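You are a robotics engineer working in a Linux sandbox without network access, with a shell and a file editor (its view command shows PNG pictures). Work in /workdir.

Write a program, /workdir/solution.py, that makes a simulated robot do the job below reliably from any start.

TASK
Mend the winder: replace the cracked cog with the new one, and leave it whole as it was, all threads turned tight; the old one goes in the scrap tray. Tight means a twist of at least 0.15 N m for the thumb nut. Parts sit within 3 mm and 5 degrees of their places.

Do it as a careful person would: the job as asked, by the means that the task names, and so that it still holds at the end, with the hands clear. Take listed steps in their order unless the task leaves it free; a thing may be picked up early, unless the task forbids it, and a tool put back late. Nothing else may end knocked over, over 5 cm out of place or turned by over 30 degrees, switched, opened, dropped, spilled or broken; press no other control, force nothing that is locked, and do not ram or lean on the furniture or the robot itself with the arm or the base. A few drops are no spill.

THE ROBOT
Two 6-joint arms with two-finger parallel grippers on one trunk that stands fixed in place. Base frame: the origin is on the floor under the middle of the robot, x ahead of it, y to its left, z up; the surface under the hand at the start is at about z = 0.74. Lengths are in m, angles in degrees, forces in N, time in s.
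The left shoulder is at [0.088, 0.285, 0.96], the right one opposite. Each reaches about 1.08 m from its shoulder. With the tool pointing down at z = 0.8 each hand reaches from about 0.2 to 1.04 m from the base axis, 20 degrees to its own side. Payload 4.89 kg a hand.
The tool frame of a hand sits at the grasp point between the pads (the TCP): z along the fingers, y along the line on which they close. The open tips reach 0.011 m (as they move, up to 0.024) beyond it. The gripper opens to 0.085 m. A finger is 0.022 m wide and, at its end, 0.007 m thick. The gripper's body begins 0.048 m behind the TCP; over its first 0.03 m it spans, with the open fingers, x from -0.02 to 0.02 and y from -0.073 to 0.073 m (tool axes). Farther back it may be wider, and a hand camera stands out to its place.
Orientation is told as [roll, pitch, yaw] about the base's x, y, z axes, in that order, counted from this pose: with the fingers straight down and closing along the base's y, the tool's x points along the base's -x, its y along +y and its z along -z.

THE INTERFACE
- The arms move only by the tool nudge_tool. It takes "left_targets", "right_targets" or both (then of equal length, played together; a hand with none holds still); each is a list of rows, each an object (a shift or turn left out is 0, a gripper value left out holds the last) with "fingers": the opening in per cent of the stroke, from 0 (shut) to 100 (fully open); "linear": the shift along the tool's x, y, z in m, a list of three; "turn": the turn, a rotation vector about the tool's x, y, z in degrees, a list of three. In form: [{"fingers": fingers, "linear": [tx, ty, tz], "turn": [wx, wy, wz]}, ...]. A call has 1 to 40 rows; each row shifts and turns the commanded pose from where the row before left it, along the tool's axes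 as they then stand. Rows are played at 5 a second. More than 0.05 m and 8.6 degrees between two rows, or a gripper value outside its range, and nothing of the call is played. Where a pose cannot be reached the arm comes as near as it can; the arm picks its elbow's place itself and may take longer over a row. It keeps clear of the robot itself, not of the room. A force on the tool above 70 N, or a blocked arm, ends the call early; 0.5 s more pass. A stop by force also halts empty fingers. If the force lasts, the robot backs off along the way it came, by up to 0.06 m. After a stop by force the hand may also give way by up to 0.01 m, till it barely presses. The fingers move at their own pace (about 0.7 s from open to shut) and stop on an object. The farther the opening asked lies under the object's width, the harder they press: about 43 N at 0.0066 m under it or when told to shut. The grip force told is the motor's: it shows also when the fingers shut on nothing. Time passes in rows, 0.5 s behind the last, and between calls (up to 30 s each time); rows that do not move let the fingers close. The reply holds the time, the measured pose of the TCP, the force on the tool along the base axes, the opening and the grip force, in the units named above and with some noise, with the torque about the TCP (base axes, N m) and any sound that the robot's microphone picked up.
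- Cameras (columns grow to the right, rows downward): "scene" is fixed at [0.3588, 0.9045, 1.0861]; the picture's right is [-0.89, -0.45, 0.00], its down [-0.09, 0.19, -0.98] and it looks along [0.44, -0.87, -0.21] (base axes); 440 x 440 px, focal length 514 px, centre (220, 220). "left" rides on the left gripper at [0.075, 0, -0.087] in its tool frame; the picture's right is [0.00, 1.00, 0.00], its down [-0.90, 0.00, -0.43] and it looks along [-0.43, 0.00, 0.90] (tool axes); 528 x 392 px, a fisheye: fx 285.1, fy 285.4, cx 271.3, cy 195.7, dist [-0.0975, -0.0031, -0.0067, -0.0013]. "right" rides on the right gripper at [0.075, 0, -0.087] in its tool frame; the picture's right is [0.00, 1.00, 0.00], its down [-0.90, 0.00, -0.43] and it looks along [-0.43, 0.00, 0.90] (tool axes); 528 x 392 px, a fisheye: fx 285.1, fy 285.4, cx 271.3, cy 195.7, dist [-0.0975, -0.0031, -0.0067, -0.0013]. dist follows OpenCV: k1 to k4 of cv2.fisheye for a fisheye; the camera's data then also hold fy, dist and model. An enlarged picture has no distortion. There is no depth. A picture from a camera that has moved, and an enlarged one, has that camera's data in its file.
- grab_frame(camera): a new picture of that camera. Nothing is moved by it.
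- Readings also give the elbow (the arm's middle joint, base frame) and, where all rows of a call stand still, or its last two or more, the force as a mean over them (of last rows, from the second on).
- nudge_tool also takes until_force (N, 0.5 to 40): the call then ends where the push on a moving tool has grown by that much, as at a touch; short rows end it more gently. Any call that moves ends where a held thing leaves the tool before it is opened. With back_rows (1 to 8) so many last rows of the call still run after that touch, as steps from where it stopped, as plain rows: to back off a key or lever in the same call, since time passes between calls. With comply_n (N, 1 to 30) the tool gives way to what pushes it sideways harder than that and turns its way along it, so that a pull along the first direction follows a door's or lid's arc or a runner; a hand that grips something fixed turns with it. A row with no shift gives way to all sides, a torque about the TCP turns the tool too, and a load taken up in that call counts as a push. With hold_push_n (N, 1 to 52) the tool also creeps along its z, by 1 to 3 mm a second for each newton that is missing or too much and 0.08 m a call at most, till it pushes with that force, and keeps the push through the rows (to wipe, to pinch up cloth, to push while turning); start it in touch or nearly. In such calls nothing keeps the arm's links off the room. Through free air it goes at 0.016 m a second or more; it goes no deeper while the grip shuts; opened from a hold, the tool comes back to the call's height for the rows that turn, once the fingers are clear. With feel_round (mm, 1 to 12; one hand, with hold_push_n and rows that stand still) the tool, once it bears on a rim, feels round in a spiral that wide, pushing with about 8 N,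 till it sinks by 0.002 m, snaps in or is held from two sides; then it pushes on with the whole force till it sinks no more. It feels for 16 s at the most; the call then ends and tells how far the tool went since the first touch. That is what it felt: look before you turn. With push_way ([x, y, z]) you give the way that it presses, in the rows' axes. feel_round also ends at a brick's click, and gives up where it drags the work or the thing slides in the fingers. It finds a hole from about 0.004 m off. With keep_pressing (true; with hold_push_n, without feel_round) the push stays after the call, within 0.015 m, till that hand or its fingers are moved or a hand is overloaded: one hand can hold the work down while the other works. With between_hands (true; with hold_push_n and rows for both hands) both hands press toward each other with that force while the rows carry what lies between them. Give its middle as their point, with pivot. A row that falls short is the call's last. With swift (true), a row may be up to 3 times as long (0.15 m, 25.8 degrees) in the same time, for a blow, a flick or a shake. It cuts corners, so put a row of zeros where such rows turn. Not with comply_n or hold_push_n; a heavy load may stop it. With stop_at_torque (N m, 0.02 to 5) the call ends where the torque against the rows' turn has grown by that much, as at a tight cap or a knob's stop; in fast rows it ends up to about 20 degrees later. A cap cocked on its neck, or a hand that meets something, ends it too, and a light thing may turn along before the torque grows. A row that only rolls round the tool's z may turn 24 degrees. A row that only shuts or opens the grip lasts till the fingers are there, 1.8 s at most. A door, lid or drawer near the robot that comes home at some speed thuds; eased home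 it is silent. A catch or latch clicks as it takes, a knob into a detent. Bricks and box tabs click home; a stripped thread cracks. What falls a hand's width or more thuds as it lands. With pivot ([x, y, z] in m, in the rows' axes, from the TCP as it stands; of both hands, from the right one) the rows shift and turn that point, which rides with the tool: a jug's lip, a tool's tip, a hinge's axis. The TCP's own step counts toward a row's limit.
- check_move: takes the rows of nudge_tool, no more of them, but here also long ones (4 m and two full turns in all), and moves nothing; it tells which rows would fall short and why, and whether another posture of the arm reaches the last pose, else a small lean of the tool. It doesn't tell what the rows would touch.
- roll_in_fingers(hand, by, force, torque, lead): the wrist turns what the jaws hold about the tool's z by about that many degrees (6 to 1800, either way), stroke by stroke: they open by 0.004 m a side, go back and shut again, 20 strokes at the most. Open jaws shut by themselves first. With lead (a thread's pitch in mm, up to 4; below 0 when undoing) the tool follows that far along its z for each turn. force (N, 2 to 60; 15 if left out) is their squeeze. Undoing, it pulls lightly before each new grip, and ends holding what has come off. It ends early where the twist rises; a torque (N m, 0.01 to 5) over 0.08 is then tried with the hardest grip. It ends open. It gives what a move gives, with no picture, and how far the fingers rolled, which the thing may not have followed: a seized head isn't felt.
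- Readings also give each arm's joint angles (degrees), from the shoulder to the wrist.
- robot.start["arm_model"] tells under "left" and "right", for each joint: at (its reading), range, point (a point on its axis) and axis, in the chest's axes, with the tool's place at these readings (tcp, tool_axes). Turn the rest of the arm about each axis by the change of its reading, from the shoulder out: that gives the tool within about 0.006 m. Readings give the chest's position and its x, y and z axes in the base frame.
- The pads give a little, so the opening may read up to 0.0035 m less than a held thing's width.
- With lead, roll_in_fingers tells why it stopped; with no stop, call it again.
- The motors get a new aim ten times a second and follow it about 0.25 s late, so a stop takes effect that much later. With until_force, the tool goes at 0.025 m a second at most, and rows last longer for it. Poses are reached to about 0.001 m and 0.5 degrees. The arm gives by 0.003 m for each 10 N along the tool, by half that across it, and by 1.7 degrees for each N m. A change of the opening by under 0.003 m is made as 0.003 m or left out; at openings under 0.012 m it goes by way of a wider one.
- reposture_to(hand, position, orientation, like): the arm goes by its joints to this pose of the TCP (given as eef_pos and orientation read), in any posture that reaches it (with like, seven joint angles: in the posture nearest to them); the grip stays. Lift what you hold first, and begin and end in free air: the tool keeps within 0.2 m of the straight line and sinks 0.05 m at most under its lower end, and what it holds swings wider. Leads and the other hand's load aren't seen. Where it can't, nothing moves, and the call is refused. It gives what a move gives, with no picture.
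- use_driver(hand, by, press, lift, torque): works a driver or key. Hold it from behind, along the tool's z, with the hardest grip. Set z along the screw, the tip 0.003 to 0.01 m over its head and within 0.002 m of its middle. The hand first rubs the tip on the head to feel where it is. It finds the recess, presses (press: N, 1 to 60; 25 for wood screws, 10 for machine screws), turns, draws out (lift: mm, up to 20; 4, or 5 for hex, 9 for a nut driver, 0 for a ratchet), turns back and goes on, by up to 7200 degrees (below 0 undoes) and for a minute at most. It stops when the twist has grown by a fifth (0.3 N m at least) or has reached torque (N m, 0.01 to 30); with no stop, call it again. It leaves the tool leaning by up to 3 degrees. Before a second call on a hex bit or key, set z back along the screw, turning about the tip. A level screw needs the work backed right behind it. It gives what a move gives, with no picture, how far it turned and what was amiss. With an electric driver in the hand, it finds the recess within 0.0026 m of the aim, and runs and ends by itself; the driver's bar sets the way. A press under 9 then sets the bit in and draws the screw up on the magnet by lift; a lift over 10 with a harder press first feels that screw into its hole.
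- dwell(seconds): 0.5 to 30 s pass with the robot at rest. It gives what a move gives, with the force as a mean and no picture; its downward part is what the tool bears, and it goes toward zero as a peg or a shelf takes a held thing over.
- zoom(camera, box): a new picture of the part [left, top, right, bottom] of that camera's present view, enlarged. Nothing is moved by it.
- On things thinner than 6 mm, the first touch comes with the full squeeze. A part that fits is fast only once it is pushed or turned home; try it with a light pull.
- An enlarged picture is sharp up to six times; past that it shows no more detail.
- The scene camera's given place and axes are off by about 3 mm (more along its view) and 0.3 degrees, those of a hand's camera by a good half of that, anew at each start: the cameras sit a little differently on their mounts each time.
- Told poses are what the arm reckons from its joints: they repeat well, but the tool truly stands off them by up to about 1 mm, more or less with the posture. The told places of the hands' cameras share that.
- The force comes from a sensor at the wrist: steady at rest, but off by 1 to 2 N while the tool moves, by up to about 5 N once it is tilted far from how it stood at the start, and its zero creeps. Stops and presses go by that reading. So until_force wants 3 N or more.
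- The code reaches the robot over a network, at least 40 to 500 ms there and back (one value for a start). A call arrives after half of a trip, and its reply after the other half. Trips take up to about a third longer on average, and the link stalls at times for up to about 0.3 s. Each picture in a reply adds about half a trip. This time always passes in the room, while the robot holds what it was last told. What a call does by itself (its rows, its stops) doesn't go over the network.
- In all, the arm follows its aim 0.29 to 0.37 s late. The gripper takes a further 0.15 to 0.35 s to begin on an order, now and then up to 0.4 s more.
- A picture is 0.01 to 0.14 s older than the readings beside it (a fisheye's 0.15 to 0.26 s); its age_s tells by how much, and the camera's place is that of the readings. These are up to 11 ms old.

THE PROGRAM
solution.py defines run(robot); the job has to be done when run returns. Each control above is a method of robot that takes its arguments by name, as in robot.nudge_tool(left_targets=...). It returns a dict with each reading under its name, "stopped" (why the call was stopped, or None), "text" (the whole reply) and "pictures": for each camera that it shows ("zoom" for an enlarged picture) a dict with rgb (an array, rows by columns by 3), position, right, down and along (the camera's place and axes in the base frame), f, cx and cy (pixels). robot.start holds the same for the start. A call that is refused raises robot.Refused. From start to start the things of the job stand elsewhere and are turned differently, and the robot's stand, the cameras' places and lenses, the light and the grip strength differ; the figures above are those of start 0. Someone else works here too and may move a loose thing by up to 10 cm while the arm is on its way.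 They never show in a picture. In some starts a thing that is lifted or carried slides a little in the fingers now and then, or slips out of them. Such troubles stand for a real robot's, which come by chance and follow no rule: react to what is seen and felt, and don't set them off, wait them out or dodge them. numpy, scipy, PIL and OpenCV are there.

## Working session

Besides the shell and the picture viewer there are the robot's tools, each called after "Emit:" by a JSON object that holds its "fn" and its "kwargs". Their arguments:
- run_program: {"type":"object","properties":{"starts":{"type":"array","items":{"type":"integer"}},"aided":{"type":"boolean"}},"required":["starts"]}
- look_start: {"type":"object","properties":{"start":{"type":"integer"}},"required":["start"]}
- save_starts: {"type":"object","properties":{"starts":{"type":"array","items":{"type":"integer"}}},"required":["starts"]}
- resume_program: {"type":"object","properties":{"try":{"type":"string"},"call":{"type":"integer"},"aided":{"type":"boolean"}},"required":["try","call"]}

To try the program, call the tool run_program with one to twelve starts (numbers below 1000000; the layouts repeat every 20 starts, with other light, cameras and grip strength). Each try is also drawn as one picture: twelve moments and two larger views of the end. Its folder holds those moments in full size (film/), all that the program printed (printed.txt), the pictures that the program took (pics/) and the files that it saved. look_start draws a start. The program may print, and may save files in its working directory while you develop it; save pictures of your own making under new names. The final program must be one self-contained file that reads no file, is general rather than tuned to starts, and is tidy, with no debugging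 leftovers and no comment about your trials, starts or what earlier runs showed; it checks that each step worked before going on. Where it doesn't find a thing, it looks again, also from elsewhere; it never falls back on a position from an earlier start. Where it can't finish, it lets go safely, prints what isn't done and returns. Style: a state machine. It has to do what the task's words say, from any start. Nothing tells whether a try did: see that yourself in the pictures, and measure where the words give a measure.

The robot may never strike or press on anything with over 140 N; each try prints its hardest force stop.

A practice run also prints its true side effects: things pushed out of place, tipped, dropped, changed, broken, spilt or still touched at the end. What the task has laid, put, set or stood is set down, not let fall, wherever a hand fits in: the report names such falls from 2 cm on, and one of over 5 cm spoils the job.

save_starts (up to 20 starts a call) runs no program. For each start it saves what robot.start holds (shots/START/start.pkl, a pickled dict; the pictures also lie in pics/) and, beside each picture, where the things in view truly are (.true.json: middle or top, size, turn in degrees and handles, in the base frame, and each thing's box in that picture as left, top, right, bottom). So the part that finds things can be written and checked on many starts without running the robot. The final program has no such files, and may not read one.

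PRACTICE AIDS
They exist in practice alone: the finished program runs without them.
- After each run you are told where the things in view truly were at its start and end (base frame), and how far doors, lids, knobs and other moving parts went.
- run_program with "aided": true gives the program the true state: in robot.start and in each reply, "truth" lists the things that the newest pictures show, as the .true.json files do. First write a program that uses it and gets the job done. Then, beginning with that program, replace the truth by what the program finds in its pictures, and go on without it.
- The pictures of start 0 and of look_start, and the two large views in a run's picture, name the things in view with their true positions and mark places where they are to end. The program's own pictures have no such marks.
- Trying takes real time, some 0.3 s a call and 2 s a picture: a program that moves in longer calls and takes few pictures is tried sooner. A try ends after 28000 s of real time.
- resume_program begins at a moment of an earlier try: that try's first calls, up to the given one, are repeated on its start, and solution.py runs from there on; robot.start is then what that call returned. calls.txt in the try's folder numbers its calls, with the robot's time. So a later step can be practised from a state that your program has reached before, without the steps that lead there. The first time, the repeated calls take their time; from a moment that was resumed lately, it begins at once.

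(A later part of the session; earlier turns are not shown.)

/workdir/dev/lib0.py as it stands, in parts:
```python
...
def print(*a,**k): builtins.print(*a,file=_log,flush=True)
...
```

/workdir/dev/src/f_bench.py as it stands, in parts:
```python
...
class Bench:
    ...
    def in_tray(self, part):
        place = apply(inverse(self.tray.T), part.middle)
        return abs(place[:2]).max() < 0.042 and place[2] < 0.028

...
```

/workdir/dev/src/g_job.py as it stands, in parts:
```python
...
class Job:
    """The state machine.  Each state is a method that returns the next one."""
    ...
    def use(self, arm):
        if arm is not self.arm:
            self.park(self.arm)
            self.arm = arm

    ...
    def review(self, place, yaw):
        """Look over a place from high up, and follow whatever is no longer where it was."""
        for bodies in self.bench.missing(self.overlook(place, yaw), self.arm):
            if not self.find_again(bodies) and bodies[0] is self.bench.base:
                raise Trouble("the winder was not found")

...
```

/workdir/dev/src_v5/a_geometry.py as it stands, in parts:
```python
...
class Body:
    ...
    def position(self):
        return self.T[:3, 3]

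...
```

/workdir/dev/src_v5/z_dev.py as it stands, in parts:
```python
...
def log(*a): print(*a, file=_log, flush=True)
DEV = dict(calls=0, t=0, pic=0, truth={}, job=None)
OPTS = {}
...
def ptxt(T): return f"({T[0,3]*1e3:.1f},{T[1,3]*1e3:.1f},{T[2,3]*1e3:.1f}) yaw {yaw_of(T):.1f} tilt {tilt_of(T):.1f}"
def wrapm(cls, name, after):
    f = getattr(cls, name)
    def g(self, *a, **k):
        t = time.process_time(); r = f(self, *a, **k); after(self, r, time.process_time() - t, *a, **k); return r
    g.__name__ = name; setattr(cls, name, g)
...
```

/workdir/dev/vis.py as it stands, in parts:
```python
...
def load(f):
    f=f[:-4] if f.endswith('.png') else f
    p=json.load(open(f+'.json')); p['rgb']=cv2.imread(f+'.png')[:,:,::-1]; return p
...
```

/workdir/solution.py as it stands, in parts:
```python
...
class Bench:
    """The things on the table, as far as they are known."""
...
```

```bash
cd /workdir && cat dev/src/z_dev.py dev/build.py; cat /tmp/o_s.py; ls runs | tail -10
```

```text
# ================================================================ DEV HOOKS
import json, pickle, time, traceback, base64, zlib
np.set_printoptions(precision=2, suppress=True, linewidth=220)
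_log = open("log.txt", "w")
def log(*a): print(*a, file=_log, flush=True)
DEV = dict(calls=0, t=0, pic=0, truth={}, job=None)
OPTS = {}
#OPTS#
class Proxy:
    def __init__(s, r): s._r = r; s.start = r.start; s.Refused = r.Refused
    def __getattr__(s, n):
        f = getattr(s._r, n)
        def g(**k):
            r = f(**k); DEV["calls"] += 1; DEV["t"] = r.get("t", DEV["t"])
            if r.get("truth"): DEV["truth"] = r["truth"]
            return r
        return g
def ptxt(T): return f"({T[0,3]*1e3:.1f},{T[1,3]*1e3:.1f},{T[2,3]*1e3:.1f}) yaw {yaw_of(T):.1f} tilt {tilt_of(T):.1f}"
def wrapm(cls, name, after):
    f = getattr(cls, name)
    def g(self, *a, **k):
        t = time.process_time(); r = f(self, *a, **k); after(self, r, time.process_time() - t, *a, **k); return r
    g.__name__ = name; setattr(cls, name, g)
def _play(s, r, dt, rows, **o):
    ex = " | ".join(l for l in s.text.split("\n") if l.startswith(("heard", "the left", "the right")))
    if o or s.stopped or ex or OPTS.get("verbose") or len(rows) in (4, 5):
        e = (s.tool - s.aim)[:3, 3] * 1e3
        log(f"      play#{DEV['calls']} {len(rows)} {o or ''} tool {s.tool[:3,3]*1e3} yaw {lean_and_yaw(s.tool)[2]:.1f} e {e} F {s.force} M {s.moment} w {s.opening*1e3:.1f}", (s.stopped or "")[:18], (s.stopped or "")[30:60], ex[:90])
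wrapm(Arm, "play", _play)
def _look(s, v, dt, point=None, size=None):
    DEV["pic"] += 1; v.tag = f"p{DEV['pic']:03d}"
    j = DEV["job"]
    d = {k: x for k, x in v.__dict__.items() if k in ("told", "T", "focal", "centre", "dist")}
    cv2.imwrite(v.tag + ".png", v.rgb[:, :, ::-1])
    pickle.dump(dict(view=d, tool=s.tool, w=float(s.opening), side=s.side, truth=DEV["truth"], state=DEV.get("state"), held=s.held and s.held.name, scene={b.name: (b.T, getattr(b, "seated", None)) for b in j.bench.scene}), open(v.tag + ".pkl", "wb"))
wrapm(Arm, "look", _look)
_fit = fit
def fit(views, bodies, scene, freedom, *a, **k):
    T0 = bodies[0].T; r = _fit(views, bodies, scene, freedom, *a, **k); DEV.setdefault("shares", []).append(round(float(r), 2)); return r
def shares(): r = DEV.get("shares", []); DEV["shares"] = []; return r
def tags(vs): return ",".join(v.tag for v in vs)
wrapm(Bench, "measure", lambda s, r, dt, b, v, *a: log(f"    measure {b[0].name} {tags(v)} {r} {shares()} {ptxt(b[0].T)} {dt:.1f}s"))
wrapm(Bench, "find", lambda s, r, dt, b, v, *a: log(f"    find {b[0].name} {tags(v)} {r} {shares()} {ptxt(b[0].T)} {dt:.1f}s"))
wrapm(Bench, "missing", lambda s, r, dt, v, a: log(f"    missing {v.tag} {[b[0].name for b in r]} {shares()} {dt:.1f}s"))
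TN = {"crank": "crank", "core": "yarn core", "left nut": "thumb nut", "right nut": "thumb nut", "cover": "gear cover", "old cog": "cracked cog", "new cog": "cog"}
def truth_of(p):
    c = [t for t in DEV["truth"] if t["name"] == TN[p.name]]
    return c and (lambda t: f"TRUE {np.array(t['centre'])*1e3} yaw {t['yaw']} tilt {t['tilt']} z {t['foot_top_z']}")(min(c, key=lambda t: norm(np.array(t["centre"]) - p.middle)))
wrapm(Bench, "spots", lambda s, r, dt, p, v: log(f"    spots {p.name} {tags(v)} {[(x*1e3).round().tolist() for x in r]} {truth_of(p)} {dt:.1f}s"))
wrapm(Bench, "identify", lambda s, r, dt, p, spot, w, c: log(f"    identify {p.name} {tags(w)} spot {spot*1e3} {r} {sorted(shares())[::-1][:4]} rate {s.template([p], w).rate(p.T[None])} {ptxt(p.T)} mid {(p.points.min(0)+p.points.max(0))*500} seated {p.seated} {truth_of(p)} {dt:.1f}s"))
wrapm(Bench, "measure_grip", lambda s, r, dt, arm, g, v: log(f"    grip {tags(v)} {r} {shares()} off {ptxt(g.T @ arm.in_hand)} {dt:.1f}s"))
wrapm(Bench, "grasp", lambda s, r, dt, arm, p, u=False: log(f"    grasp {arm.side} {u}", r and (r.pinch.point, r.upright, lean_and_yaw(p.T @ r.T)), f"{dt:.1f}s"))
wrapm(Bench, "free_place", lambda s, r, dt, *a: log(f"    place", r is not None and ptxt(inverse(s.base.T) @ r), f"{dt:.1f}s"))
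wrapm(Arm, "tug", lambda s, r, dt: log("    tug", r))
_play0 = Arm.play
def _play_drop(s, rows, **o):
    """simulated slips: open the fingers part way through a carry"""
    import random
    rnd = DEV.setdefault("rnd", random.Random(int(abs(DEV["start"]["left_eef_pos"][0]) * 1e4) + OPTS.get("seed", 0)))
    p = OPTS.get("drop", 0) * (DEV.get("dropped", {}).get(len(DEV["job"].steps), 0) < 1)
    if s.held and not o and len(rows) > 4 and DEV.get("state") in ("put_down", "fit_part", "scrap") and rnd.random() < p:
        DEV.setdefault("dropped", {})[len(DEV["job"].steps)] = 1
        k = rnd.randrange(min(len(rows), 38) - 1); rows = [dict(r) for r in rows[:k + 3]]; rows[k]["fingers"] = s.per_cent(s.opening + 0.008)
        held = s.held; _play0(s, rows); s.aim = s.tool
        log(f"   INJECT row {k}"); raise Dropped("injected")
    return _play0(s, rows, **o)
Arm.play = _play_drop
def snapshot(j):
    b = j.bench
    arms = {a.side: dict(aim=a.aim, mount=a.mount, held=a.held and a.held.name, in_hand=a.in_hand, grip_width=a.grip_width) for a in (j.left, j.right)}
    return dict(arms=arms, arm=j.arm.side, steps=list(j.steps), task=j.task, part=j.part and j.part.name, tries=j.tries, secured=j.secured, calls=DEV["calls"],
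                grasp=j.grasp and (j.part.kind.pinches.index(j.grasp.pinch) if j.grasp.pinch in j.part.kind.pinches else 0, j.grasp.T, j.grasp.upright, j.grasp.play), off=zlib.compress(np.minimum(b.inland/.003,60).astype(np.uint8).tobytes()), untouched={n: p.untouched for n, p in b.parts.items()},
                scene=[(x.name, x.T, getattr(x, "seat", None), getattr(x, "seated", None)) for x in b.scene], start=DEV["start"])
def restore(j, d):
    b = j.bench; allb = {x.name: x for x in [b.base, b.gear, b.tray, b.leaflet, *b.parts.values()]}
    b.scene = []
    for n, T, seat, seated in d["scene"]:
        x = allb[n]; x.T = T; b.scene.append(x)
        if seat is not None: x.seat, x.seated = seat, seated
    b.inland = np.frombuffer(zlib.decompress(d["off"]), np.uint8).reshape(Terrain.SIZE) * .003; j.secured = d["secured"]
    for n, u in d["untouched"].items(): b.parts[n].untouched = u
    for a in (j.left, j.right):
        e = d["arms"][a.side]; a.aim, a.mount, a.in_hand, a.grip_width = e["aim"], e["mount"], e["in_hand"], e["grip_width"]; a.held = e["held"] and allb[e["held"]]; a.tool = a.aim
    j.arm = getattr(j, d["arm"]); j.steps, j.task, j.tries = d["steps"], d["task"], d["tries"]; j.part = d["part"] and allb[d["part"]]
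    if d["grasp"]: j.grasp = Grasp(j.part.kind.pinches[d["grasp"][0]], *d["grasp"][1:])
    DEV["calls"] = d["calls"]
def _jobrun(self):
    DEV["job"] = self; state = self.survey; snaps = {}
    if "resume" in OPTS:
        restore(self, OPTS["resume"]); state = getattr(self, OPTS["resume"]["state"]); self.arm.rest()
    while state:
        DEV["state"] = state.__name__
        log(f"[#{DEV['calls']} t{DEV['t']:.0f}] {state.__name__} {self.task} {self.part and self.part.name} {self.arm.side} tries {self.tries}")
        snaps[DEV["calls"]] = dict(snapshot(self), state=state.__name__); pickle.dump(snaps, open("snaps.pkl", "wb"))
        try:
            h = OPTS.get("hook") and OPTS["hook"](self, state.__name__)
            if h == "stop": return
            state = h or state()
        except Dropped as e:
            log("   DROPPED", e, ptxt(self.part.T)); state = self.recover
    log("FINISHED", f"t{DEV['t']:.0f}")
Job.run = _jobrun
_run = run
def run(robot):
    p = Proxy(robot)
    if "resume" in OPTS: p.start = OPTS["resume"]["start"]
    DEV["start"] = {k: x for k, x in p.start.items() if k not in ("pictures", "truth")}
    DEV["start"]["pictures"] = {c: dict(p.start["pictures"][c], rgb=np.zeros((392, 528, 0), np.uint8)) for c in ("left", "right")}
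    try: _run(p)
    except Exception:
        log(traceback.format_exc()); print(traceback.format_exc()[-600:])
"""build.py [final] [opts=file.py] [resume=rundir:call]"""
import sys,glob,pickle,base64,zlib
args=dict(a.split('=') if '=' in a else (a,1) for a in sys.argv[1:])
src=''.join(open(f).read() for f in sorted(glob.glob('/workdir/dev/src/[a-y]_*.py')))
if 'final' not in args:
    o=''
    if 'resume' in args:
        d,c=args['resume'].split(':'); snap=pickle.load(open(f'/workdir/runs/{d}/snaps.pkl','rb'))[int(c)]
        o+='OPTS["resume"]=pickle.loads(zlib.decompress(base64.b64decode("%s")))\n'%base64.b64encode(zlib.compress(pickle.dumps(snap))).decode()
        print('resume state',snap['state'],snap['part'])
    if 'opts' in args: o+=open(args['opts']).read()
    src+=open('/workdir/dev/src/z_dev.py').read().replace('#OPTS#',o)
open('/workdir/solution.py','w').write(src); compile(src,'solution.py','exec'); print(len(src.split('\n')),'lines')
def _hook(j,name):
    if j.task=="scrap" and j.tries>5: return "stop"
OPTS["hook"]=_hook
029_start48
029_start49
029_start50
029_start51
029_start52
029_start53
029_start54
029_start55
030_start47
030_start54
```

```bash
cd /workdir && cat dev/src/b_parts.py && cat /tmp/k12.py && python3 - <<'E'
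import json,glob
for s in range(20):
    for f in glob.glob(f'shots/{s}/pics/*scene*.true.json'):
        d=json.load(open(f))
        t=d if isinstance(d,list) else d.get('things',d)
        print(s,[(x['name'],x.get('centre')) for x in t if 'tray' in x['name']])
E
```

```text
# ---------------------------------------------------------------- the things of the job

STUD_Y, COG_Y, GEAR_Y = 106.5, -48.4, 30.0


def chamfered(radius, z0, z1, chamfer, y=0.0, colour=None):
    return [Cone(radius, radius, z0, z1 - chamfer, y=y, colour=colour),
            Cone(radius, radius - chamfer, z1 - chamfer, z1, y=y, shows="t", colour=colour)]


def cog_shape(colour):
    return Shape([Cone(16.2, 16.2, 0, 9.7, shows=""), *chamfered(9, 10.3, 42, 1.3)],
                 [teeth(24, 16.6, 19.3, 9.8)], [teeth(24, 16.6, 19.3, 0), circle(4.3, 0)], colour, 4 * MM, period=15)


def wire_guide():
    """The yarn guide at the base's far corner, as a chain of short rods."""
    path = segments(np.array([[54, -122, 22], [54, -122, 48], [68, -148, 128]]) * MM, 8 * MM)[:, :3] / MM
    return [Cone(2.5, 2.5, z - 4, z + 4, x, y, "") for x, y, z in path] + [Cone(7, 7, 126, 142, 70, -151, "")]


BASE = Shape(
    [Box((-65.3, 65.3), (-135.3, 123.6), (0, 19.5), shows="t", colour="teal"),
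     Box((-63, 63), (-133, 121.3), (19.5, 22), shows="", colour="teal"),
     Cone(12, 12, 22, 23.6, y=COG_Y, shows="t"), *chamfered(4, 23.6, 51, 1, COG_Y),
     *chamfered(12, 22, 36, 1.2, -STUD_Y, "teal"), *chamfered(12, 22, 36, 1.2, STUD_Y, "teal"),
     Cone(3.1, 3.1, 36, 51.8, y=-STUD_Y), Cone(3.1, 3.1, 36, 51.8, y=STUD_Y), *wire_guide()], step=7 * MM)
GEAR = Shape([Cone(60, 60, 0, 10, shows=""), *chamfered(9, 10, 42, 1.2)], step=7 * MM, period=0)
COVER = Shape([Box((-24.15, 24.15), (-121.6, 121.6), (0, 8.9))],
              [circle(r, 8.9, y=y) for r, y in ((3.3, -STUD_Y), (9.6, COG_Y), (9.6, GEAR_Y), (3.3, STUD_Y))],
              colour="cream", step=6 * MM)
NUT = Shape([Cone(7, 7, 0, 1.9, shows=""), Cone(12.1, 12.1, 1.9, 9.5)], [circle(3.2, 9.5)],
            [circle(7, 0), circle(7, 1.9), circle(3.2, 0)], "yellow", 3 * MM, period=0)
CORE = Shape([Cone(25.7, 25.7, 0, 2.9), Cone(18.5, 14.2, 2.9, 90.4, shows="s"), Cone(15.6, 15.6, 90.4, 93.6),
              Cone(15.6, 13, 93.6, 95, shows="")], under=[circle(9.3, 0)], colour="red", period=0)
CRANK = Shape([Cone(12.65, 12.65, 0, 17.3, shows="bs"), Cone(12.65, 12, 17.3, 18.1, shows="t"),
               Box((-6.3, 6.3), (11, 45.2), (11.4, 17.4), shows="bt"),
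               Cone(3, 4.1, 0, 1, y=40, shows="b"), Cone(4.1, 4.1, 1, 11.4, y=40, shows="s"),
               Cone(5, 8, 17.4, 26, y=40, shows="bs", colour="tan"),
               Cone(8, 8, 26, 46.2, y=40, shows="ts", colour="tan"),
               Cone(8, 6.5, 46.2, 47.8, y=40, shows="", colour="tan")],
              under=[circle(9.1, 0)], colour="black", step=4 * MM)
TRAY = Shape([Box((-52, 52), (-52, 52), (0, 4), shows=""),
              *(Box(*((s * 51.6, s * 54.8), (-48, 48))[::order], (4, 23.5), shows="t")
                for s in (-1, 1) for order in (-1, 1))], colour="orange", step=7 * MM, period=90)
LEAFLET = Shape([Box((0, 300), (-210, 210), (-2, 0), shows="t", colour="paper"),
                 *(Box(x, y, (0, 0.5), shows="", colour="print")
                   for x, y in (((16, 32), (-185, -74)), ((56, 72), (-185, -74)), ((25, 50), (-45, 50)),
                                ((192, 220), (95, 170))))], step=10 * MM)
LEAFLET_LEAN = pose((0, 0, 4 * MM), (0, -60, 0))


def finger_tip(opening):
    """How far the finger tips reach beyond the TCP."""
    return np.interp(opening, [0.0, 0.025, 0.05, 0.07, 0.085], [0.024, 0.024, 0.0215, 0.017, 0.011])


@cache
def gripper_shape(opening, camera=True):
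    """The gripper with its wrist and camera, in the tool frame."""
    gap, tip = opening / 2 / MM, finger_tip(opening) / MM
    solids = [Box((-21, 21), (-40, 40), (-78, -48)), Cone(42, 42, -200, -70), Cone(60, 60, -300, -200),
              Box((-64, -38), (-18, 18), (-128, -78))] + camera * [Box((58, 98), (-18, 18), (-125, -84))]
    for s in (-1, 1):
        solids += [Box((-11, 11), (s * gap, s * (gap + 8)), (tip - 38, tip)),
                   Box((-8, 8), (s * gap, s * (gap + 14)), (tip - 38, tip - 6)),
                   Box((-19, 19), (s * (gap - 1), s * (gap + 30)), (tip - 60, tip - 40)),
                   Box((-19, 19), (s * (gap / 2 + 2), s * (gap / 3 + 59)), (-95, tip - 60))]
    return Shape(solids, step=10 * MM)


@dataclass(eq=False)
class Pinch:
    """A place (mm) where the fingers can close on a part, with their tips up to `depth` beyond it."""
    point: tuple
    width: float
    depth: float
    closing: str = "round"  # the part's axis, x or z, along which they close; or any way across a round part


@dataclass(eq=False)
class Kind:
    """How a kind of part is handled."""
    shape: Shape
    pinches: list  # the first is the one by which the part is fitted
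    yaw: float  # of the tool at the winder
    rise: float  # mm above its seat at which the part comes free
    peek: float  # mm by which it is held aside so that the camera sees its seat
    rests: list  # pairs of turns about z and then x that lay it down in a way other than upright


CRANKS = Kind(CRANK, [Pinch((0, 0, 9), 26, 6, "x"), Pinch((0, 40, 37), 16, 9), Pinch((0, 0, 9), 18, 6, "z")],
              -90, 11, 0, [(97, 90), (-97, 90)])
CORES = Kind(CORE, [Pinch((0, 0, 54), 33, 11)], 0, 12, 30, [(0, 96)])
NUTS = Kind(NUT, [Pinch((0, 0, 6), 24, 4), Pinch((0, 0, 4.8), 9.5, 6, "z")], 90, 8, 15, [(0, 90), (0, 180)])
COVERS = Kind(COVER, [Pinch((0, y, 4.5), 48, 3, "x") for y in (0, -25, 55, -75, 85)], -90, 30, 0, [])
COG_PINCHES = [Pinch((0, 0, 31), 18, 11), Pinch((0, 0, 5), 37, 4), Pinch((0, 0, 21), 42, 6, "z")]
OLD_COGS, NEW_COGS = (Kind(cog_shape(colour), COG_PINCHES, 0, 27, 25, [(0, 108), (0, 180)])
                      for colour in ("yellow", "white"))


class Part(Body):
    """A part that comes off.  `seat` is its pose on the winder, in the base plate's frame."""

    def __init__(self, name, kind, y, z, seated=True):
        super().__init__(name, kind.shape, pose((0, y * MM, z * MM)))
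        self.kind, self.seat, self.seated = kind, self.T, seated
        self.untouched = True

    def resting_turns(self):
        """The rotations with which the part lies still on a level face."""
        return Rotation.from_euler("zx", [(0, 0)] + self.kind.rests, degrees=True)

    def tipped(self, rest, turn):
        """A resting pose, tipped by this turn so that the part still just touches what it lay on."""
        T = turned(rest, turn, rest[:3, 3])
        return shifted(T, ((self.shape.points @ rest[2, :3]).min() - (self.shape.points @ T[2, :3]).min()) * UP)


import sys; sys.path.insert(0,'/tmp')
from snap import *
j=job_at('030_start54',269); b,arm,g,p=j.bench,j.arm,j.grasp,j.part
T0=b.tray.T
for dx in (-.03,0,.03,.06,.1,.14,.18):
    b.tray.T=shifted(T0,(dx,0,0)); t=time.time(); r=j.tray_place(); print(dx,r and (r[1],lean_and_yaw(p.tipped(*r)@inverse(arm.in_hand)),ptxt(p.tipped(*r))),f'{time.time()-t:.1f}')
for z in (.79,.8,.87,.96,1.05,1.13):
    print(z,max(r for r in np.arange(.6,1,.005) if arm.reaches(hand_down((.088+r,-.285,z)),[])))
print(arm.chain.limits)
0 [('scrap tray', [0.738, -0.049, 0.752])]
1 [('scrap tray', [0.675, -0.082, 0.752])]
2 [('scrap tray', [0.674, -0.224, 0.752])]
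3 [('scrap tray', [0.86, -0.079, 0.752])]
4 [('scrap tray', [0.652, -0.225, 0.752])]
5 [('scrap tray', [0.598, 0.014, 0.752])]
6 [('scrap tray', [0.626, -0.198, 0.752])]
7 [('scrap tray', [0.769, -0.297, 0.752])]
8 [('scrap tray', [0.61, -0.097, 0.752])]
9 [('scrap tray', [0.752, -0.245, 0.752])]
10 [('scrap tray', [0.731, -0.074, 0.752])]
11 [('scrap tray', [0.8, -0.163, 0.752])]
12 [('scrap tray', [0.747, -0.18, 0.752])]
13 [('scrap tray', [0.554, -0.209, 0.752])]
14 [('scrap tray', [0.91, -0.113, 0.752])]
15 [('scrap tray', [0.739, -0.323, 0.752])]
16 [('scrap tray', [0.614, -0.145, 0.752])]
17 [('scrap tray', [0.648, 0.009, 0.752])]
18 [('scrap tray', [0.641, -0.23, 0.752])]
19 [('scrap tray', [0.639, -0.103, 0.752])]
```

```bash
cd /workdir && cat > /tmp/o_lean.py <<'E'
_taker=Job.taker
def taker(self):
    if self.bench.tray.position[0]>0.89: return _taker(self)
    return self.left
Job.taker=taker
wrapm(Bench,"tray_place",lambda s,r,dt,arm,g,l: log("    tray_place",arm.side,l,r and (ptxt(r[0]),r[1]),f"{dt:.1f}s"))
def _hook(j,name):
    if j.task=="scrap" and j.tries>8: return "stop"
    if j.task=="fit" and j.bench.tray.position[0]<0.89 and not DEV.get("insp"):
        DEV["insp"]=1; j.use(j.left); j.review(j.bench.tray.position,0); log("in tray",j.bench.in_tray(j.bench.parts["old cog"])); return "stop"
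OPTS["hook"]=_hook
E
python3 dev/build.py opts=/tmp/o_lean.py
```

```text
2017 lines
```

Emit:
{"fn": "run_program", "kwargs": {"starts": [54,3,15,7]}}

```text
start 54: the program crashed; ended at 0 s after 0 calls; force stops 0; side effects: none; picture: runs/031_start54/film.png
truly, at the start (base frame, m): large gear middle [0.75, 0.29, 0.785], turned -90.0 degrees; cog middle [0.689, -0.098, 0.761], turned 41.0 degrees; gear cover middle [0.75, 0.26, 0.78], turned -90.0 degrees; yarn core middle [0.75, 0.212, 0.841], turned -90.0 degrees; thumb nut middle [0.75, 0.367, 0.79], turned -90.0 degrees; thumb nut middle [0.75, 0.154, 0.79], turned -90.0 degrees; crank middle [0.75, 0.307, 0.819], turned -90.0 degrees; cracked cog middle [0.75, 0.212, 0.785], turned -90.0 degrees; scrap top [0.91, -0.114, 0.744], turned -78.0 degrees; winder base middle [0.753, 0.243, 0.811], turned -90.0 degrees
truly, at the end (base frame, m): large gear middle [0.75, 0.29, 0.785], turned -90.0 degrees; cog middle [0.689, -0.098, 0.761], turned 41.0 degrees; gear cover middle [0.75, 0.26, 0.78], turned -90.0 degrees; yarn core middle [0.75, 0.212, 0.841], turned -90.0 degrees; thumb nut middle [0.75, 0.367, 0.79], turned -90.0 degrees; thumb nut middle [0.75, 0.154, 0.79], turned -90.0 degrees; crank middle [0.75, 0.307, 0.819], turned -90.0 degrees; cracked cog middle [0.75, 0.212, 0.785], turned -90.0 degrees; scrap top [0.91, -0.114, 0.744], turned -78.0 degrees; winder base middle [0.753, 0.243, 0.811], turned -90.0 degrees
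Traceback (most recent call last):
  File "solution.py", line 1907, in <module>
    wrapm(Bench,"tray_place",lambda s,r,dt,arm,g,l: log("    tray_place",arm.side,l,r and (ptxt(r[0]),r[1]),f"{dt:.1f}s"))
    ^^^^^
NameError: name 'wrapm' is not defined. Did you mean: 'wrap'?

start 3: the program crashed; ended at 0 s after 0 calls; force stops 0; side effects: none; picture: runs/031_start3/film.png
truly, at the start (base frame, m): large gear middle [0.75, 0.29, 0.785], turned -90.0 degrees; cog middle [0.751, 0.011, 0.761], turned 106.0 degrees; gear cover middle [0.75, 0.26, 0.78], turned -90.0 degrees; yarn core middle [0.75, 0.212, 0.841], turned -90.0 degrees; thumb nut middle [0.75, 0.367, 0.79], turned -90.0 degrees; thumb nut middle [0.75, 0.154, 0.79], turned -90.0 degrees; crank middle [0.75, 0.307, 0.819], turned -90.0 degrees; scrap top [0.86, -0.079, 0.744], turned -73.0 degrees; scrap tray middle [0.86, -0.079, 0.752], turned -73.0 degrees
truly, at the end (base frame, m): large gear middle [0.75, 0.29, 0.785], turned -90.0 degrees; cog middle [0.751, 0.011, 0.761], turned 106.0 degrees; gear cover middle [0.75, 0.26, 0.78], turned -90.0 degrees; yarn core middle [0.75, 0.212, 0.841], turned -90.0 degrees; thumb nut middle [0.75, 0.367, 0.79], turned -90.0 degrees; thumb nut middle [0.75, 0.154, 0.79], turned -90.0 degrees; crank middle [0.75, 0.307, 0.819], turned -90.0 degrees; scrap top [0.86, -0.079, 0.744], turned -73.0 degrees; scrap tray middle [0.86, -0.079, 0.752], turned -73.0 degrees
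Traceback (most recent call last):
  File "solution.py", line 1907, in <module>
    wrapm(Bench,"tray_place",lambda s,r,dt,arm,g,l: log("    tray_place",arm.side,l,r and (ptxt(r[0]),r[1]),f"{dt:.1f}s"))
    ^^^^^
NameError: name 'wrapm' is not defined. Did you mean: 'wrap'?

start 15: the program crashed; ended at 0 s after 0 calls; force stops 0; side effects: none; picture: runs/031_start15/film.png
truly, at the start (base frame, m): large gear middle [0.65, 0.09, 0.785], turned -90.0 degrees; cog middle [0.628, -0.148, 0.761], turned -66.0 degrees; gear cover middle [0.65, 0.06, 0.78], turned -90.0 degrees; yarn core middle [0.65, 0.012, 0.841], turned -90.0 degrees; thumb nut middle [0.65, 0.167, 0.79], turned -90.0 degrees; thumb nut middle [0.65, -0.046, 0.79], turned -90.0 degrees; crank middle [0.65, 0.107, 0.819], turned -90.0 degrees; scrap top [0.739, -0.323, 0.744], turned -96.0 degrees; winder base middle [0.653, 0.043, 0.811], turned -90.0 degrees; scrap tray middle [0.739, -0.323, 0.752], turned -96.0 degrees
truly, at the end (base frame, m): large gear middle [0.65, 0.09, 0.785], turned -90.0 degrees; cog middle [0.628, -0.148, 0.761], turned -66.0 degrees; gear cover middle [0.65, 0.06, 0.78], turned -90.0 degrees; yarn core middle [0.65, 0.012, 0.841], turned -90.0 degrees; thumb nut middle [0.65, 0.167, 0.79], turned -90.0 degrees; thumb nut middle [0.65, -0.046, 0.79], turned -90.0 degrees; crank middle [0.65, 0.107, 0.819], turned -90.0 degrees; scrap top [0.739, -0.323, 0.744], turned -96.0 degrees; winder base middle [0.653, 0.043, 0.811], turned -90.0 degrees; scrap tray middle [0.739, -0.323, 0.752], turned -96.0 degrees
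Traceback (most recent call last):
  File "solution.py", line 1907, in <module>
    wrapm(Bench,"tray_place",lambda s,r,dt,arm,g,l: log("    tray_place",arm.side,l,r and (ptxt(r[0]),r[1]),f"{dt:.1f}s"))
    ^^^^^
NameError: name 'wrapm' is not defined. Did you mean: 'wrap'?

start 7: the program crashed; ended at 0 s after 0 calls; force stops 0; side effects: none; picture: runs/031_start7/film.png
truly, at the start (base frame, m): large gear middle [0.7, 0.09, 0.785], turned -90.0 degrees; cog middle [0.6, -0.173, 0.761], turned -151.0 degrees; gear cover middle [0.7, 0.06, 0.78], turned -90.0 degrees; yarn core middle [0.7, 0.012, 0.841], turned -90.0 degrees; thumb nut middle [0.7, 0.167, 0.79], turned -90.0 degrees; thumb nut middle [0.7, -0.046, 0.79], turned -90.0 degrees; crank middle [0.7, 0.107, 0.819], turned -90.0 degrees; scrap top [0.769, -0.297, 0.744], turned -90.0 degrees; winder base middle [0.703, 0.043, 0.811], turned -90.0 degrees; scrap tray middle [0.769, -0.297, 0.752], turned -90.0 degrees; leaflet middle [0.973, 0.061, 0.873], turned -100.0 degrees
truly, at the end (base frame, m): large gear middle [0.7, 0.09, 0.785], turned -90.0 degrees; cog middle [0.6, -0.173, 0.761], turned -151.0 degrees; gear cover middle [0.7, 0.06, 0.78], turned -90.0 degrees; yarn core middle [0.7, 0.012, 0.841], turned -90.0 degrees; thumb nut middle [0.7, 0.167, 0.79], turned -90.0 degrees; thumb nut middle [0.7, -0.046, 0.79], turned -90.0 degrees; crank middle [0.7, 0.107, 0.819], turned -90.0 degrees; scrap top [0.769, -0.297, 0.744], turned -90.0 degrees; winder base middle [0.703, 0.043, 0.811], turned -90.0 degrees; scrap tray middle [0.769, -0.297, 0.752], turned -90.0 degrees; leaflet middle [0.973, 0.061, 0.873], turned -100.0 degrees
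Traceback (most recent call last):
  File "solution.py", line 1907, in <module>
    wrapm(Bench,"tray_place",lambda s,r,dt,arm,g,l: log("    tray_place",arm.side,l,r and (ptxt(r[0]),r[1]),f"{dt:.1f}s"))
    ^^^^^
NameError: name 'wrapm' is not defined. Did you mean: 'wrap'?
```

```bash
cd /workdir && cat > /tmp/o_lean.py <<'E'
_taker=Job.taker
def taker(self):
    if self.bench.tray.position[0]>0.89: return _taker(self)
    return self.left
Job.taker=taker
_tp=Bench.tray_place
def tray_place(s,arm,g,l):
    r=_tp(s,arm,g,l); log("    tray_place",arm.side,l,r and (ptxt(r[0]),r[1])); return r
Bench.tray_place=tray_place
def _hook(j,name):
    if j.task=="scrap" and j.tries>8: return "stop"
    if j.task=="fit" and j.bench.tray.position[0]<0.89 and not DEV.get("insp"):
        DEV["insp"]=1; j.use(j.left); j.review(j.bench.tray.position,0); log("in tray",j.bench.in_tray(j.bench.parts["old cog"])); return "stop"
OPTS["hook"]=_hook
E
python3 dev/build.py opts=/tmp/o_lean.py && mkdir -p /tmp/imp && cd /tmp/imp && python3 -c "
import runpy; d=runpy.run_path('/workdir/solution.py'); print('ok', d['run'])"
```

```text
2020 lines
ok <function run at 0x7f632d116f20>
```

Emit:
{"fn": "run_program", "kwargs": {"starts": [54,3,15,7]}}

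```text
start 54: the program ran to its end; ended at 1198 s after 587 calls; force stops 0; side effects: none; picture: runs/032_start54/film.png
truly, at the start (base frame, m): large gear middle [0.75, 0.29, 0.785], turned -90.0 degrees; cog middle [0.689, -0.098, 0.761], turned 41.0 degrees; gear cover middle [0.75, 0.26, 0.78], turned -90.0 degrees; yarn core middle [0.75, 0.212, 0.841], turned -90.0 degrees; thumb nut middle [0.75, 0.367, 0.79], turned -90.0 degrees; thumb nut middle [0.75, 0.154, 0.79], turned -90.0 degrees; crank middle [0.75, 0.307, 0.819], turned -90.0 degrees; cracked cog middle [0.75, 0.212, 0.785], turned -90.0 degrees; scrap top [0.91, -0.114, 0.744], turned -78.0 degrees; winder base middle [0.753, 0.243, 0.811], turned -90.0 degrees
truly, at the end (base frame, m): large gear middle [0.749, 0.29, 0.785], turned -90.0 degrees; cog middle [0.749, 0.212, 0.785], turned 44.0 degrees; gear cover middle [0.75, 0.26, 0.78], turned -90.0 degrees; yarn core middle [0.749, 0.212, 0.841], turned -90.0 degrees; thumb nut middle [0.749, 0.367, 0.79], turned 64.0 degrees; thumb nut middle [0.749, 0.154, 0.79], turned -123.0 degrees; crank middle [0.75, 0.308, 0.819], turned -92.0 degrees; cracked cog middle [0.91, -0.113, 0.765], turned -88.0 degrees; scrap top [0.91, -0.114, 0.744], turned -78.0 degrees
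Looking for the old cog again.
The right nut is tightened to 0.21 N m.
The left nut is tightened to 0.24 N m.
The winder is mended and the old cog is in the scrap tray.

start 3: the program ran to its end; ended at 509 s after 240 calls; force stops 0; side effects: none; picture: runs/032_start3/film.png
truly, at the start (base frame, m): large gear middle [0.75, 0.29, 0.785], turned -90.0 degrees; cog middle [0.751, 0.011, 0.761], turned 106.0 degrees; gear cover middle [0.75, 0.26, 0.78], turned -90.0 degrees; yarn core middle [0.75, 0.212, 0.841], turned -90.0 degrees; thumb nut middle [0.75, 0.367, 0.79], turned -90.0 degrees; thumb nut middle [0.75, 0.154, 0.79], turned -90.0 degrees; crank middle [0.75, 0.307, 0.819], turned -90.0 degrees; scrap top [0.86, -0.079, 0.744], turned -73.0 degrees; scrap tray middle [0.86, -0.079, 0.752], turned -73.0 degrees
truly, at the end (base frame, m): large gear middle [0.75, 0.29, 0.785], turned -90.0 degrees; cog middle [0.751, 0.011, 0.761], turned 106.0 degrees; gear cover middle [0.752, 0.546, 0.744], turned -90.0 degrees; yarn core middle [0.615, 0.216, 0.787], turned -90.0 degrees; thumb nut middle [0.631, 0.397, 0.745], turned 92.0 degrees; thumb nut middle [0.63, 0.128, 0.745], turned 92.0 degrees; crank middle [0.63, 0.308, 0.764], turned -89.0 degrees; cracked cog middle [0.859, -0.079, 0.765], turned -101.0 degrees; scrap top [0.86, -0.079, 0.744], turned -73.0 degrees; scrap tray middle [0.86, -0.079, 0.752], turned -73.0 degrees; winder base middle [0.753, 0.243, 0.811], turned -90.0 degrees

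start 15: the program ran to its end; ended at 440 s after 215 calls; force stops 0; side effects: none; picture: runs/032_start15/film.png
truly, at the start (base frame, m): large gear middle [0.65, 0.09, 0.785], turned -90.0 degrees; cog middle [0.628, -0.148, 0.761], turned -66.0 degrees; gear cover middle [0.65, 0.06, 0.78], turned -90.0 degrees; yarn core middle [0.65, 0.012, 0.841], turned -90.0 degrees; thumb nut middle [0.65, 0.167, 0.79], turned -90.0 degrees; thumb nut middle [0.65, -0.046, 0.79], turned -90.0 degrees; crank middle [0.65, 0.107, 0.819], turned -90.0 degrees; scrap top [0.739, -0.323, 0.744], turned -96.0 degrees; winder base middle [0.653, 0.043, 0.811], turned -90.0 degrees; scrap tray middle [0.739, -0.323, 0.752], turned -96.0 degrees
truly, at the end (base frame, m): large gear middle [0.65, 0.09, 0.785], turned -90.0 degrees; cog middle [0.628, -0.148, 0.761], turned -66.0 degrees; gear cover middle [0.651, 0.346, 0.744], turned -90.0 degrees; yarn core middle [0.515, 0.0, 0.787], turned -90.0 degrees; thumb nut middle [0.53, 0.197, 0.745], turned 95.0 degrees; thumb nut middle [0.53, -0.088, 0.745], turned 94.0 degrees; crank middle [0.53, 0.108, 0.764], turned -90.0 degrees; cracked cog middle [0.74, -0.32, 0.765], turned -91.0 degrees; scrap top [0.739, -0.323, 0.744], turned -96.0 degrees; scrap tray middle [0.739, -0.323, 0.752], turned -96.0 degrees; winder base middle [0.653, 0.043, 0.811], turned -90.0 degrees; leaflet middle [0.909, -0.015, 0.873], turned -82.0 degrees

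start 7: the program ran to its end; ended at 446 s after 207 calls; force stops 0; side effects: none; picture: runs/032_start7/film.png
truly, at the start (base frame, m): large gear middle [0.7, 0.09, 0.785], turned -90.0 degrees; cog middle [0.6, -0.173, 0.761], turned -151.0 degrees; gear cover middle [0.7, 0.06, 0.78], turned -90.0 degrees; yarn core middle [0.7, 0.012, 0.841], turned -90.0 degrees; thumb nut middle [0.7, 0.167, 0.79], turned -90.0 degrees; thumb nut middle [0.7, -0.046, 0.79], turned -90.0 degrees; crank middle [0.7, 0.107, 0.819], turned -90.0 degrees; scrap top [0.769, -0.297, 0.744], turned -90.0 degrees; winder base middle [0.703, 0.043, 0.811], turned -90.0 degrees; scrap tray middle [0.769, -0.297, 0.752], turned -90.0 degrees; leaflet middle [0.973, 0.061, 0.873], turned -100.0 degrees
truly, at the end (base frame, m): large gear middle [0.699, 0.09, 0.785], turned -90.0 degrees; cog middle [0.6, -0.173, 0.761], turned -151.0 degrees; gear cover middle [0.7, 0.346, 0.744], turned -89.0 degrees; yarn core middle [0.566, 0.015, 0.787], turned -90.0 degrees; thumb nut middle [0.58, 0.196, 0.745], turned 93.0 degrees; thumb nut middle [0.55, -0.059, 0.745], turned 95.0 degrees; crank middle [0.58, 0.108, 0.764], turned -89.0 degrees; cracked cog middle [0.769, -0.297, 0.765], turned -94.0 degrees; scrap top [0.769, -0.297, 0.744], turned -90.0 degrees; scrap tray middle [0.769, -0.297, 0.752], turned -90.0 degrees; winder base middle [0.702, 0.043, 0.811], turned -90.0 degrees; leaflet middle [0.973, 0.061, 0.873], turned -100.0 degrees
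```

```bash
cd /workdir && for s in 54 3 15 7; do echo "== $s"; awk '/ scrap old cog/{f=1} / fit new cog/{f=0} f' runs/032_start$s/log.txt | grep -v "play#" | cut -c1-220 | head -70; done
```

```text
== 54
[#191 t408] locate scrap old cog left tries 0
    grasp left True ((0, 0, 31), True, array([ 0., -0., -0.])) 0.1s
    missing p044 [] [0.45, 0.95, 0.65, 0.52] 0.2s
    grasp left True ((0, 0, 31), True, array([ 0., -0., -0.])) 0.0s
    measure winder p046,p045 True [0.59] (750.7,260.1,740.0) yaw -0.7 tilt 0.0 0.6s
    measure old cog p045 True [0.84] (750.1,211.7,764.0) yaw -0.6 tilt 0.0 0.1s
[#196 t415] take scrap old cog left tries 1
[#200 t422] lift scrap old cog left tries 1
[#201 t425] deliver scrap old cog left tries 1
    tray_place left (0,) None
[#201 t425] put_down scrap old cog left tries 1
    grasp right True ((0, 0, 31), True, array([ 0., -0.,  0.])) 0.2s
    place (0.0,-195.0,0.0) yaw -0.2 tilt 0.0 0.2s
    grip p047 True [0.62, 0.52, 0.61, 0.5, 0.35, 0.78, 0.48] off (1.3,0.1,-2.7) yaw 1.0 tilt 0.9 0.6s
    measure old cog p048 True [0.87] (746.8,65.1,740.0) yaw -1.6 tilt 0.0 0.4s
[#208 t436] locate scrap old cog left tries 1
    grasp right True ((0, 0, 31), True, array([ 0., -0.,  0.])) 0.3s
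    missing p049 [] [0.6, 0.68, 0.42, 0.45] 0.2s
    grasp right True ((0, 0, 31), True, array([ 0., -0.,  0.])) 0.3s
    measure old cog p050 False [0.01] (746.8,65.1,740.0) yaw -1.6 tilt 0.0 0.4s
[#214 t455] search scrap old cog right tries 2
    spots old cog p051,p052,p053 [[794.0, 24.0, 761.0], [940.0, -73.0, 767.0], [831.0, 228.0, 755.0], [347.0, 31.0, 768.0], [829.0, 282.0, 762.0], [817.0, 219.0, 808.0]] [] 7.5s
    identify old cog p054,p056,p058 spot [794.37  23.84 761.  ] True [0.63, 0.59, 0.59, 0.58] rate [0.6] (795.0,24.3,740.0) yaw 31.2 tilt 0.0 mid [795.    24.29 761.  ] seated False [] 14.6s
[#231 t497] judge scrap old cog left tries 3
[#231 t497] locate scrap old cog left tries 3
    grasp right True ((0, 0, 31), True, array([ 0., -0.,  0.])) 0.3s
    missing p060 [] [0.42, 0.58, 0.47, 0.45] 0.1s
    grasp right True ((0, 0, 31), True, array([ 0., -0.,  0.])) 0.3s
    measure old cog p061 True [0.88] (796.7,26.8,740.0) yaw 29.3 tilt 0.0 0.3s
[#237 t528] take scrap old cog right tries 4
[#242 t535] lift scrap old cog right tries 4
[#243 t537] deliver scrap old cog right tries 4
    tray_place right (0, 15, 30) ('(912.7,-111.3,744.0) yaw 29.2 tilt 0.0', array([  5.1, -14.1,   0. ]))
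[#243 t537] scrap scrap old cog right tries 4
    tray_place right (0, 15, 30) ('(912.7,-111.3,744.0) yaw 29.2 tilt 0.0', array([  5.1, -14.1,   0. ]))
    measure tray p062 True [0.48] (910.0,-111.8,740.0) yaw -78.8 tilt 0.0 0.2s
    grip p063 True [0.63, 0.49, 0.58, 0.45, 0.52, 0.73, 0.33] off (0.4,1.7,0.7) yaw 0.2 tilt 0.2 0.3s
    measure old cog p064 True [0.75] (912.6,-111.6,744.0) yaw 32.4 tilt 0.0 0.3s
[#251 t550] judge scrap old cog right tries 5
[#251 t550] step_done scrap old cog right tries 5
[#251 t550] next_step scrap old cog right tries 5
== 3
[#214 t470] locate scrap old cog left tries 0
    grasp left True ((0, 0, 31), True, array([ 0., -0.,  0.])) 0.1s
    missing p062 [] [0.53, 0.94, 0.6, 0.43] 0.2s
    grasp left True ((0, 0, 31), True, array([ 0., -0.,  0.])) 0.1s
    measure winder p064,p063 True [0.61] (750.1,261.4,740.0) yaw -0.8 tilt 0.0 0.5s
    measure old cog p063 True [0.85] (749.5,213.1,764.0) yaw -0.7 tilt 0.0 0.1s
[#219 t478] take scrap old cog left tries 1
[#227 t488] lift scrap old cog left tries 1
[#228 t492] deliver scrap old cog left tries 1
    tray_place left (0, 15, 30) ('(863.8,-74.7,744.0) yaw -0.6 tilt 0.0', array([ -7.86, -12.77,   0.  ]))
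[#228 t492] scrap scrap old cog left tries 1
    tray_place left (0, 15, 30) ('(863.8,-74.7,744.0) yaw -0.6 tilt 0.0', array([ -7.86, -12.77,   0.  ]))
    measure tray p065 True [0.48] (860.8,-78.2,740.0) yaw 16.3 tilt 0.0 0.2s
    grip p066 True [0.59, 0.49, 0.64, 0.4, 0.5, 0.61, 0.38] off (0.2,0.3,0.1) yaw -0.4 tilt 0.3 0.4s
    measure old cog p067 True [0.85] (860.3,-77.9,744.0) yaw 3.4 tilt 0.0 0.3s
[#236 t506] judge scrap old cog left tries 2
[#236 t506] step_done scrap old cog left tries 2
[#236 t506] next_step scrap old cog left tries 2
== 15
[#194 t404] locate scrap old cog left tries 0
    grasp left True ((0, 0, 31), True, array([ 0., -0., -0.])) 0.1s
    missing p044 [] [0.52, 0.83, 0.64, 0.44] 0.2s
    grasp left True ((0, 0, 31), True, array([ 0., -0., -0.])) 0.0s
    measure winder p046,p045 True [0.65] (650.4,59.6,740.0) yaw -0.2 tilt 0.0 0.5s
    measure old cog p045 True [0.86] (650.2,11.3,764.0) yaw -0.2 tilt 0.0 0.1s
[#199 t411] take scrap old cog left tries 1
[#204 t420] lift scrap old cog left tries 1
[#205 t423] deliver scrap old cog left tries 1
    tray_place left (0, 15, 30) ('(738.9,-318.5,744.0) yaw -0.4 tilt 0.0', array([-22.09, -20.3 ,   0.  ]))
[#205 t423] scrap scrap old cog left tries 1
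    tray_place left (0, 15, 30) ('(738.9,-318.5,744.0) yaw -0.4 tilt 0.0', array([-22.09, -20.3 ,   0.  ]))
    measure tray p047 True [0.36] (738.0,-321.4,740.0) yaw -95.5 tilt 0.0 0.2s
    grip p048 True [0.67, 0.55, 0.54, 0.47, 0.42, 0.73, 0.36] off (-0.3,-0.2,0.9) yaw -1.2 tilt 0.1 0.5s
    measure old cog p049 True [0.91] (739.2,-320.1,744.0) yaw -0.9 tilt 0.0 0.3s
[#213 t437] judge scrap old cog left tries 2
[#213 t437] step_done scrap old cog left tries 2
[#213 t437] next_step scrap old cog left tries 2
== 7
[#182 t406] locate scrap old cog left tries 0
    grasp left True ((0, 0, 31), True, array([ 0., -0.,  0.])) 0.1s
    missing p043 [] [0.56, 0.62, 0.77, 0.78, 0.52, 0.5] 0.2s
    grasp left True ((0, 0, 31), True, array([ 0., -0., -0.])) 0.0s
    measure winder p045,p044 True [0.69] (698.6,60.9,740.0) yaw 0.1 tilt 0.0 0.5s
    measure old cog p044 True [0.86] (699.0,12.5,764.0) yaw 0.1 tilt 0.0 0.1s
[#187 t413] take scrap old cog left tries 1
[#195 t424] lift scrap old cog left tries 1
[#196 t428] deliver scrap old cog left tries 1
    tray_place left (0, 15, 30) ('(773.4,-291.1,744.0) yaw -0.2 tilt 0.0', array([-21.18, -21.25,   0.  ]))
[#196 t428] scrap scrap old cog left tries 1
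    tray_place left (0, 15, 30) ('(773.4,-291.1,744.0) yaw -0.2 tilt 0.0', array([-21.18, -21.25,   0.  ]))
    measure tray p046 True [0.37] (768.7,-297.0,740.0) yaw 1.1 tilt 0.0 0.2s
    grip p047 True [0.78, 0.59, 0.63, 0.45, 0.5, 0.75, 0.34] off (-0.3,0.8,0.8) yaw 0.5 tilt 0.2 0.5s
    measure old cog p048 True [0.91] (769.1,-296.8,744.0) yaw -4.4 tilt 0.0 0.2s
[#204 t442] judge scrap old cog left tries 2
[#204 t442] step_done scrap old cog left tries 2
[#204 t442] next_step scrap old cog left tries 2
```

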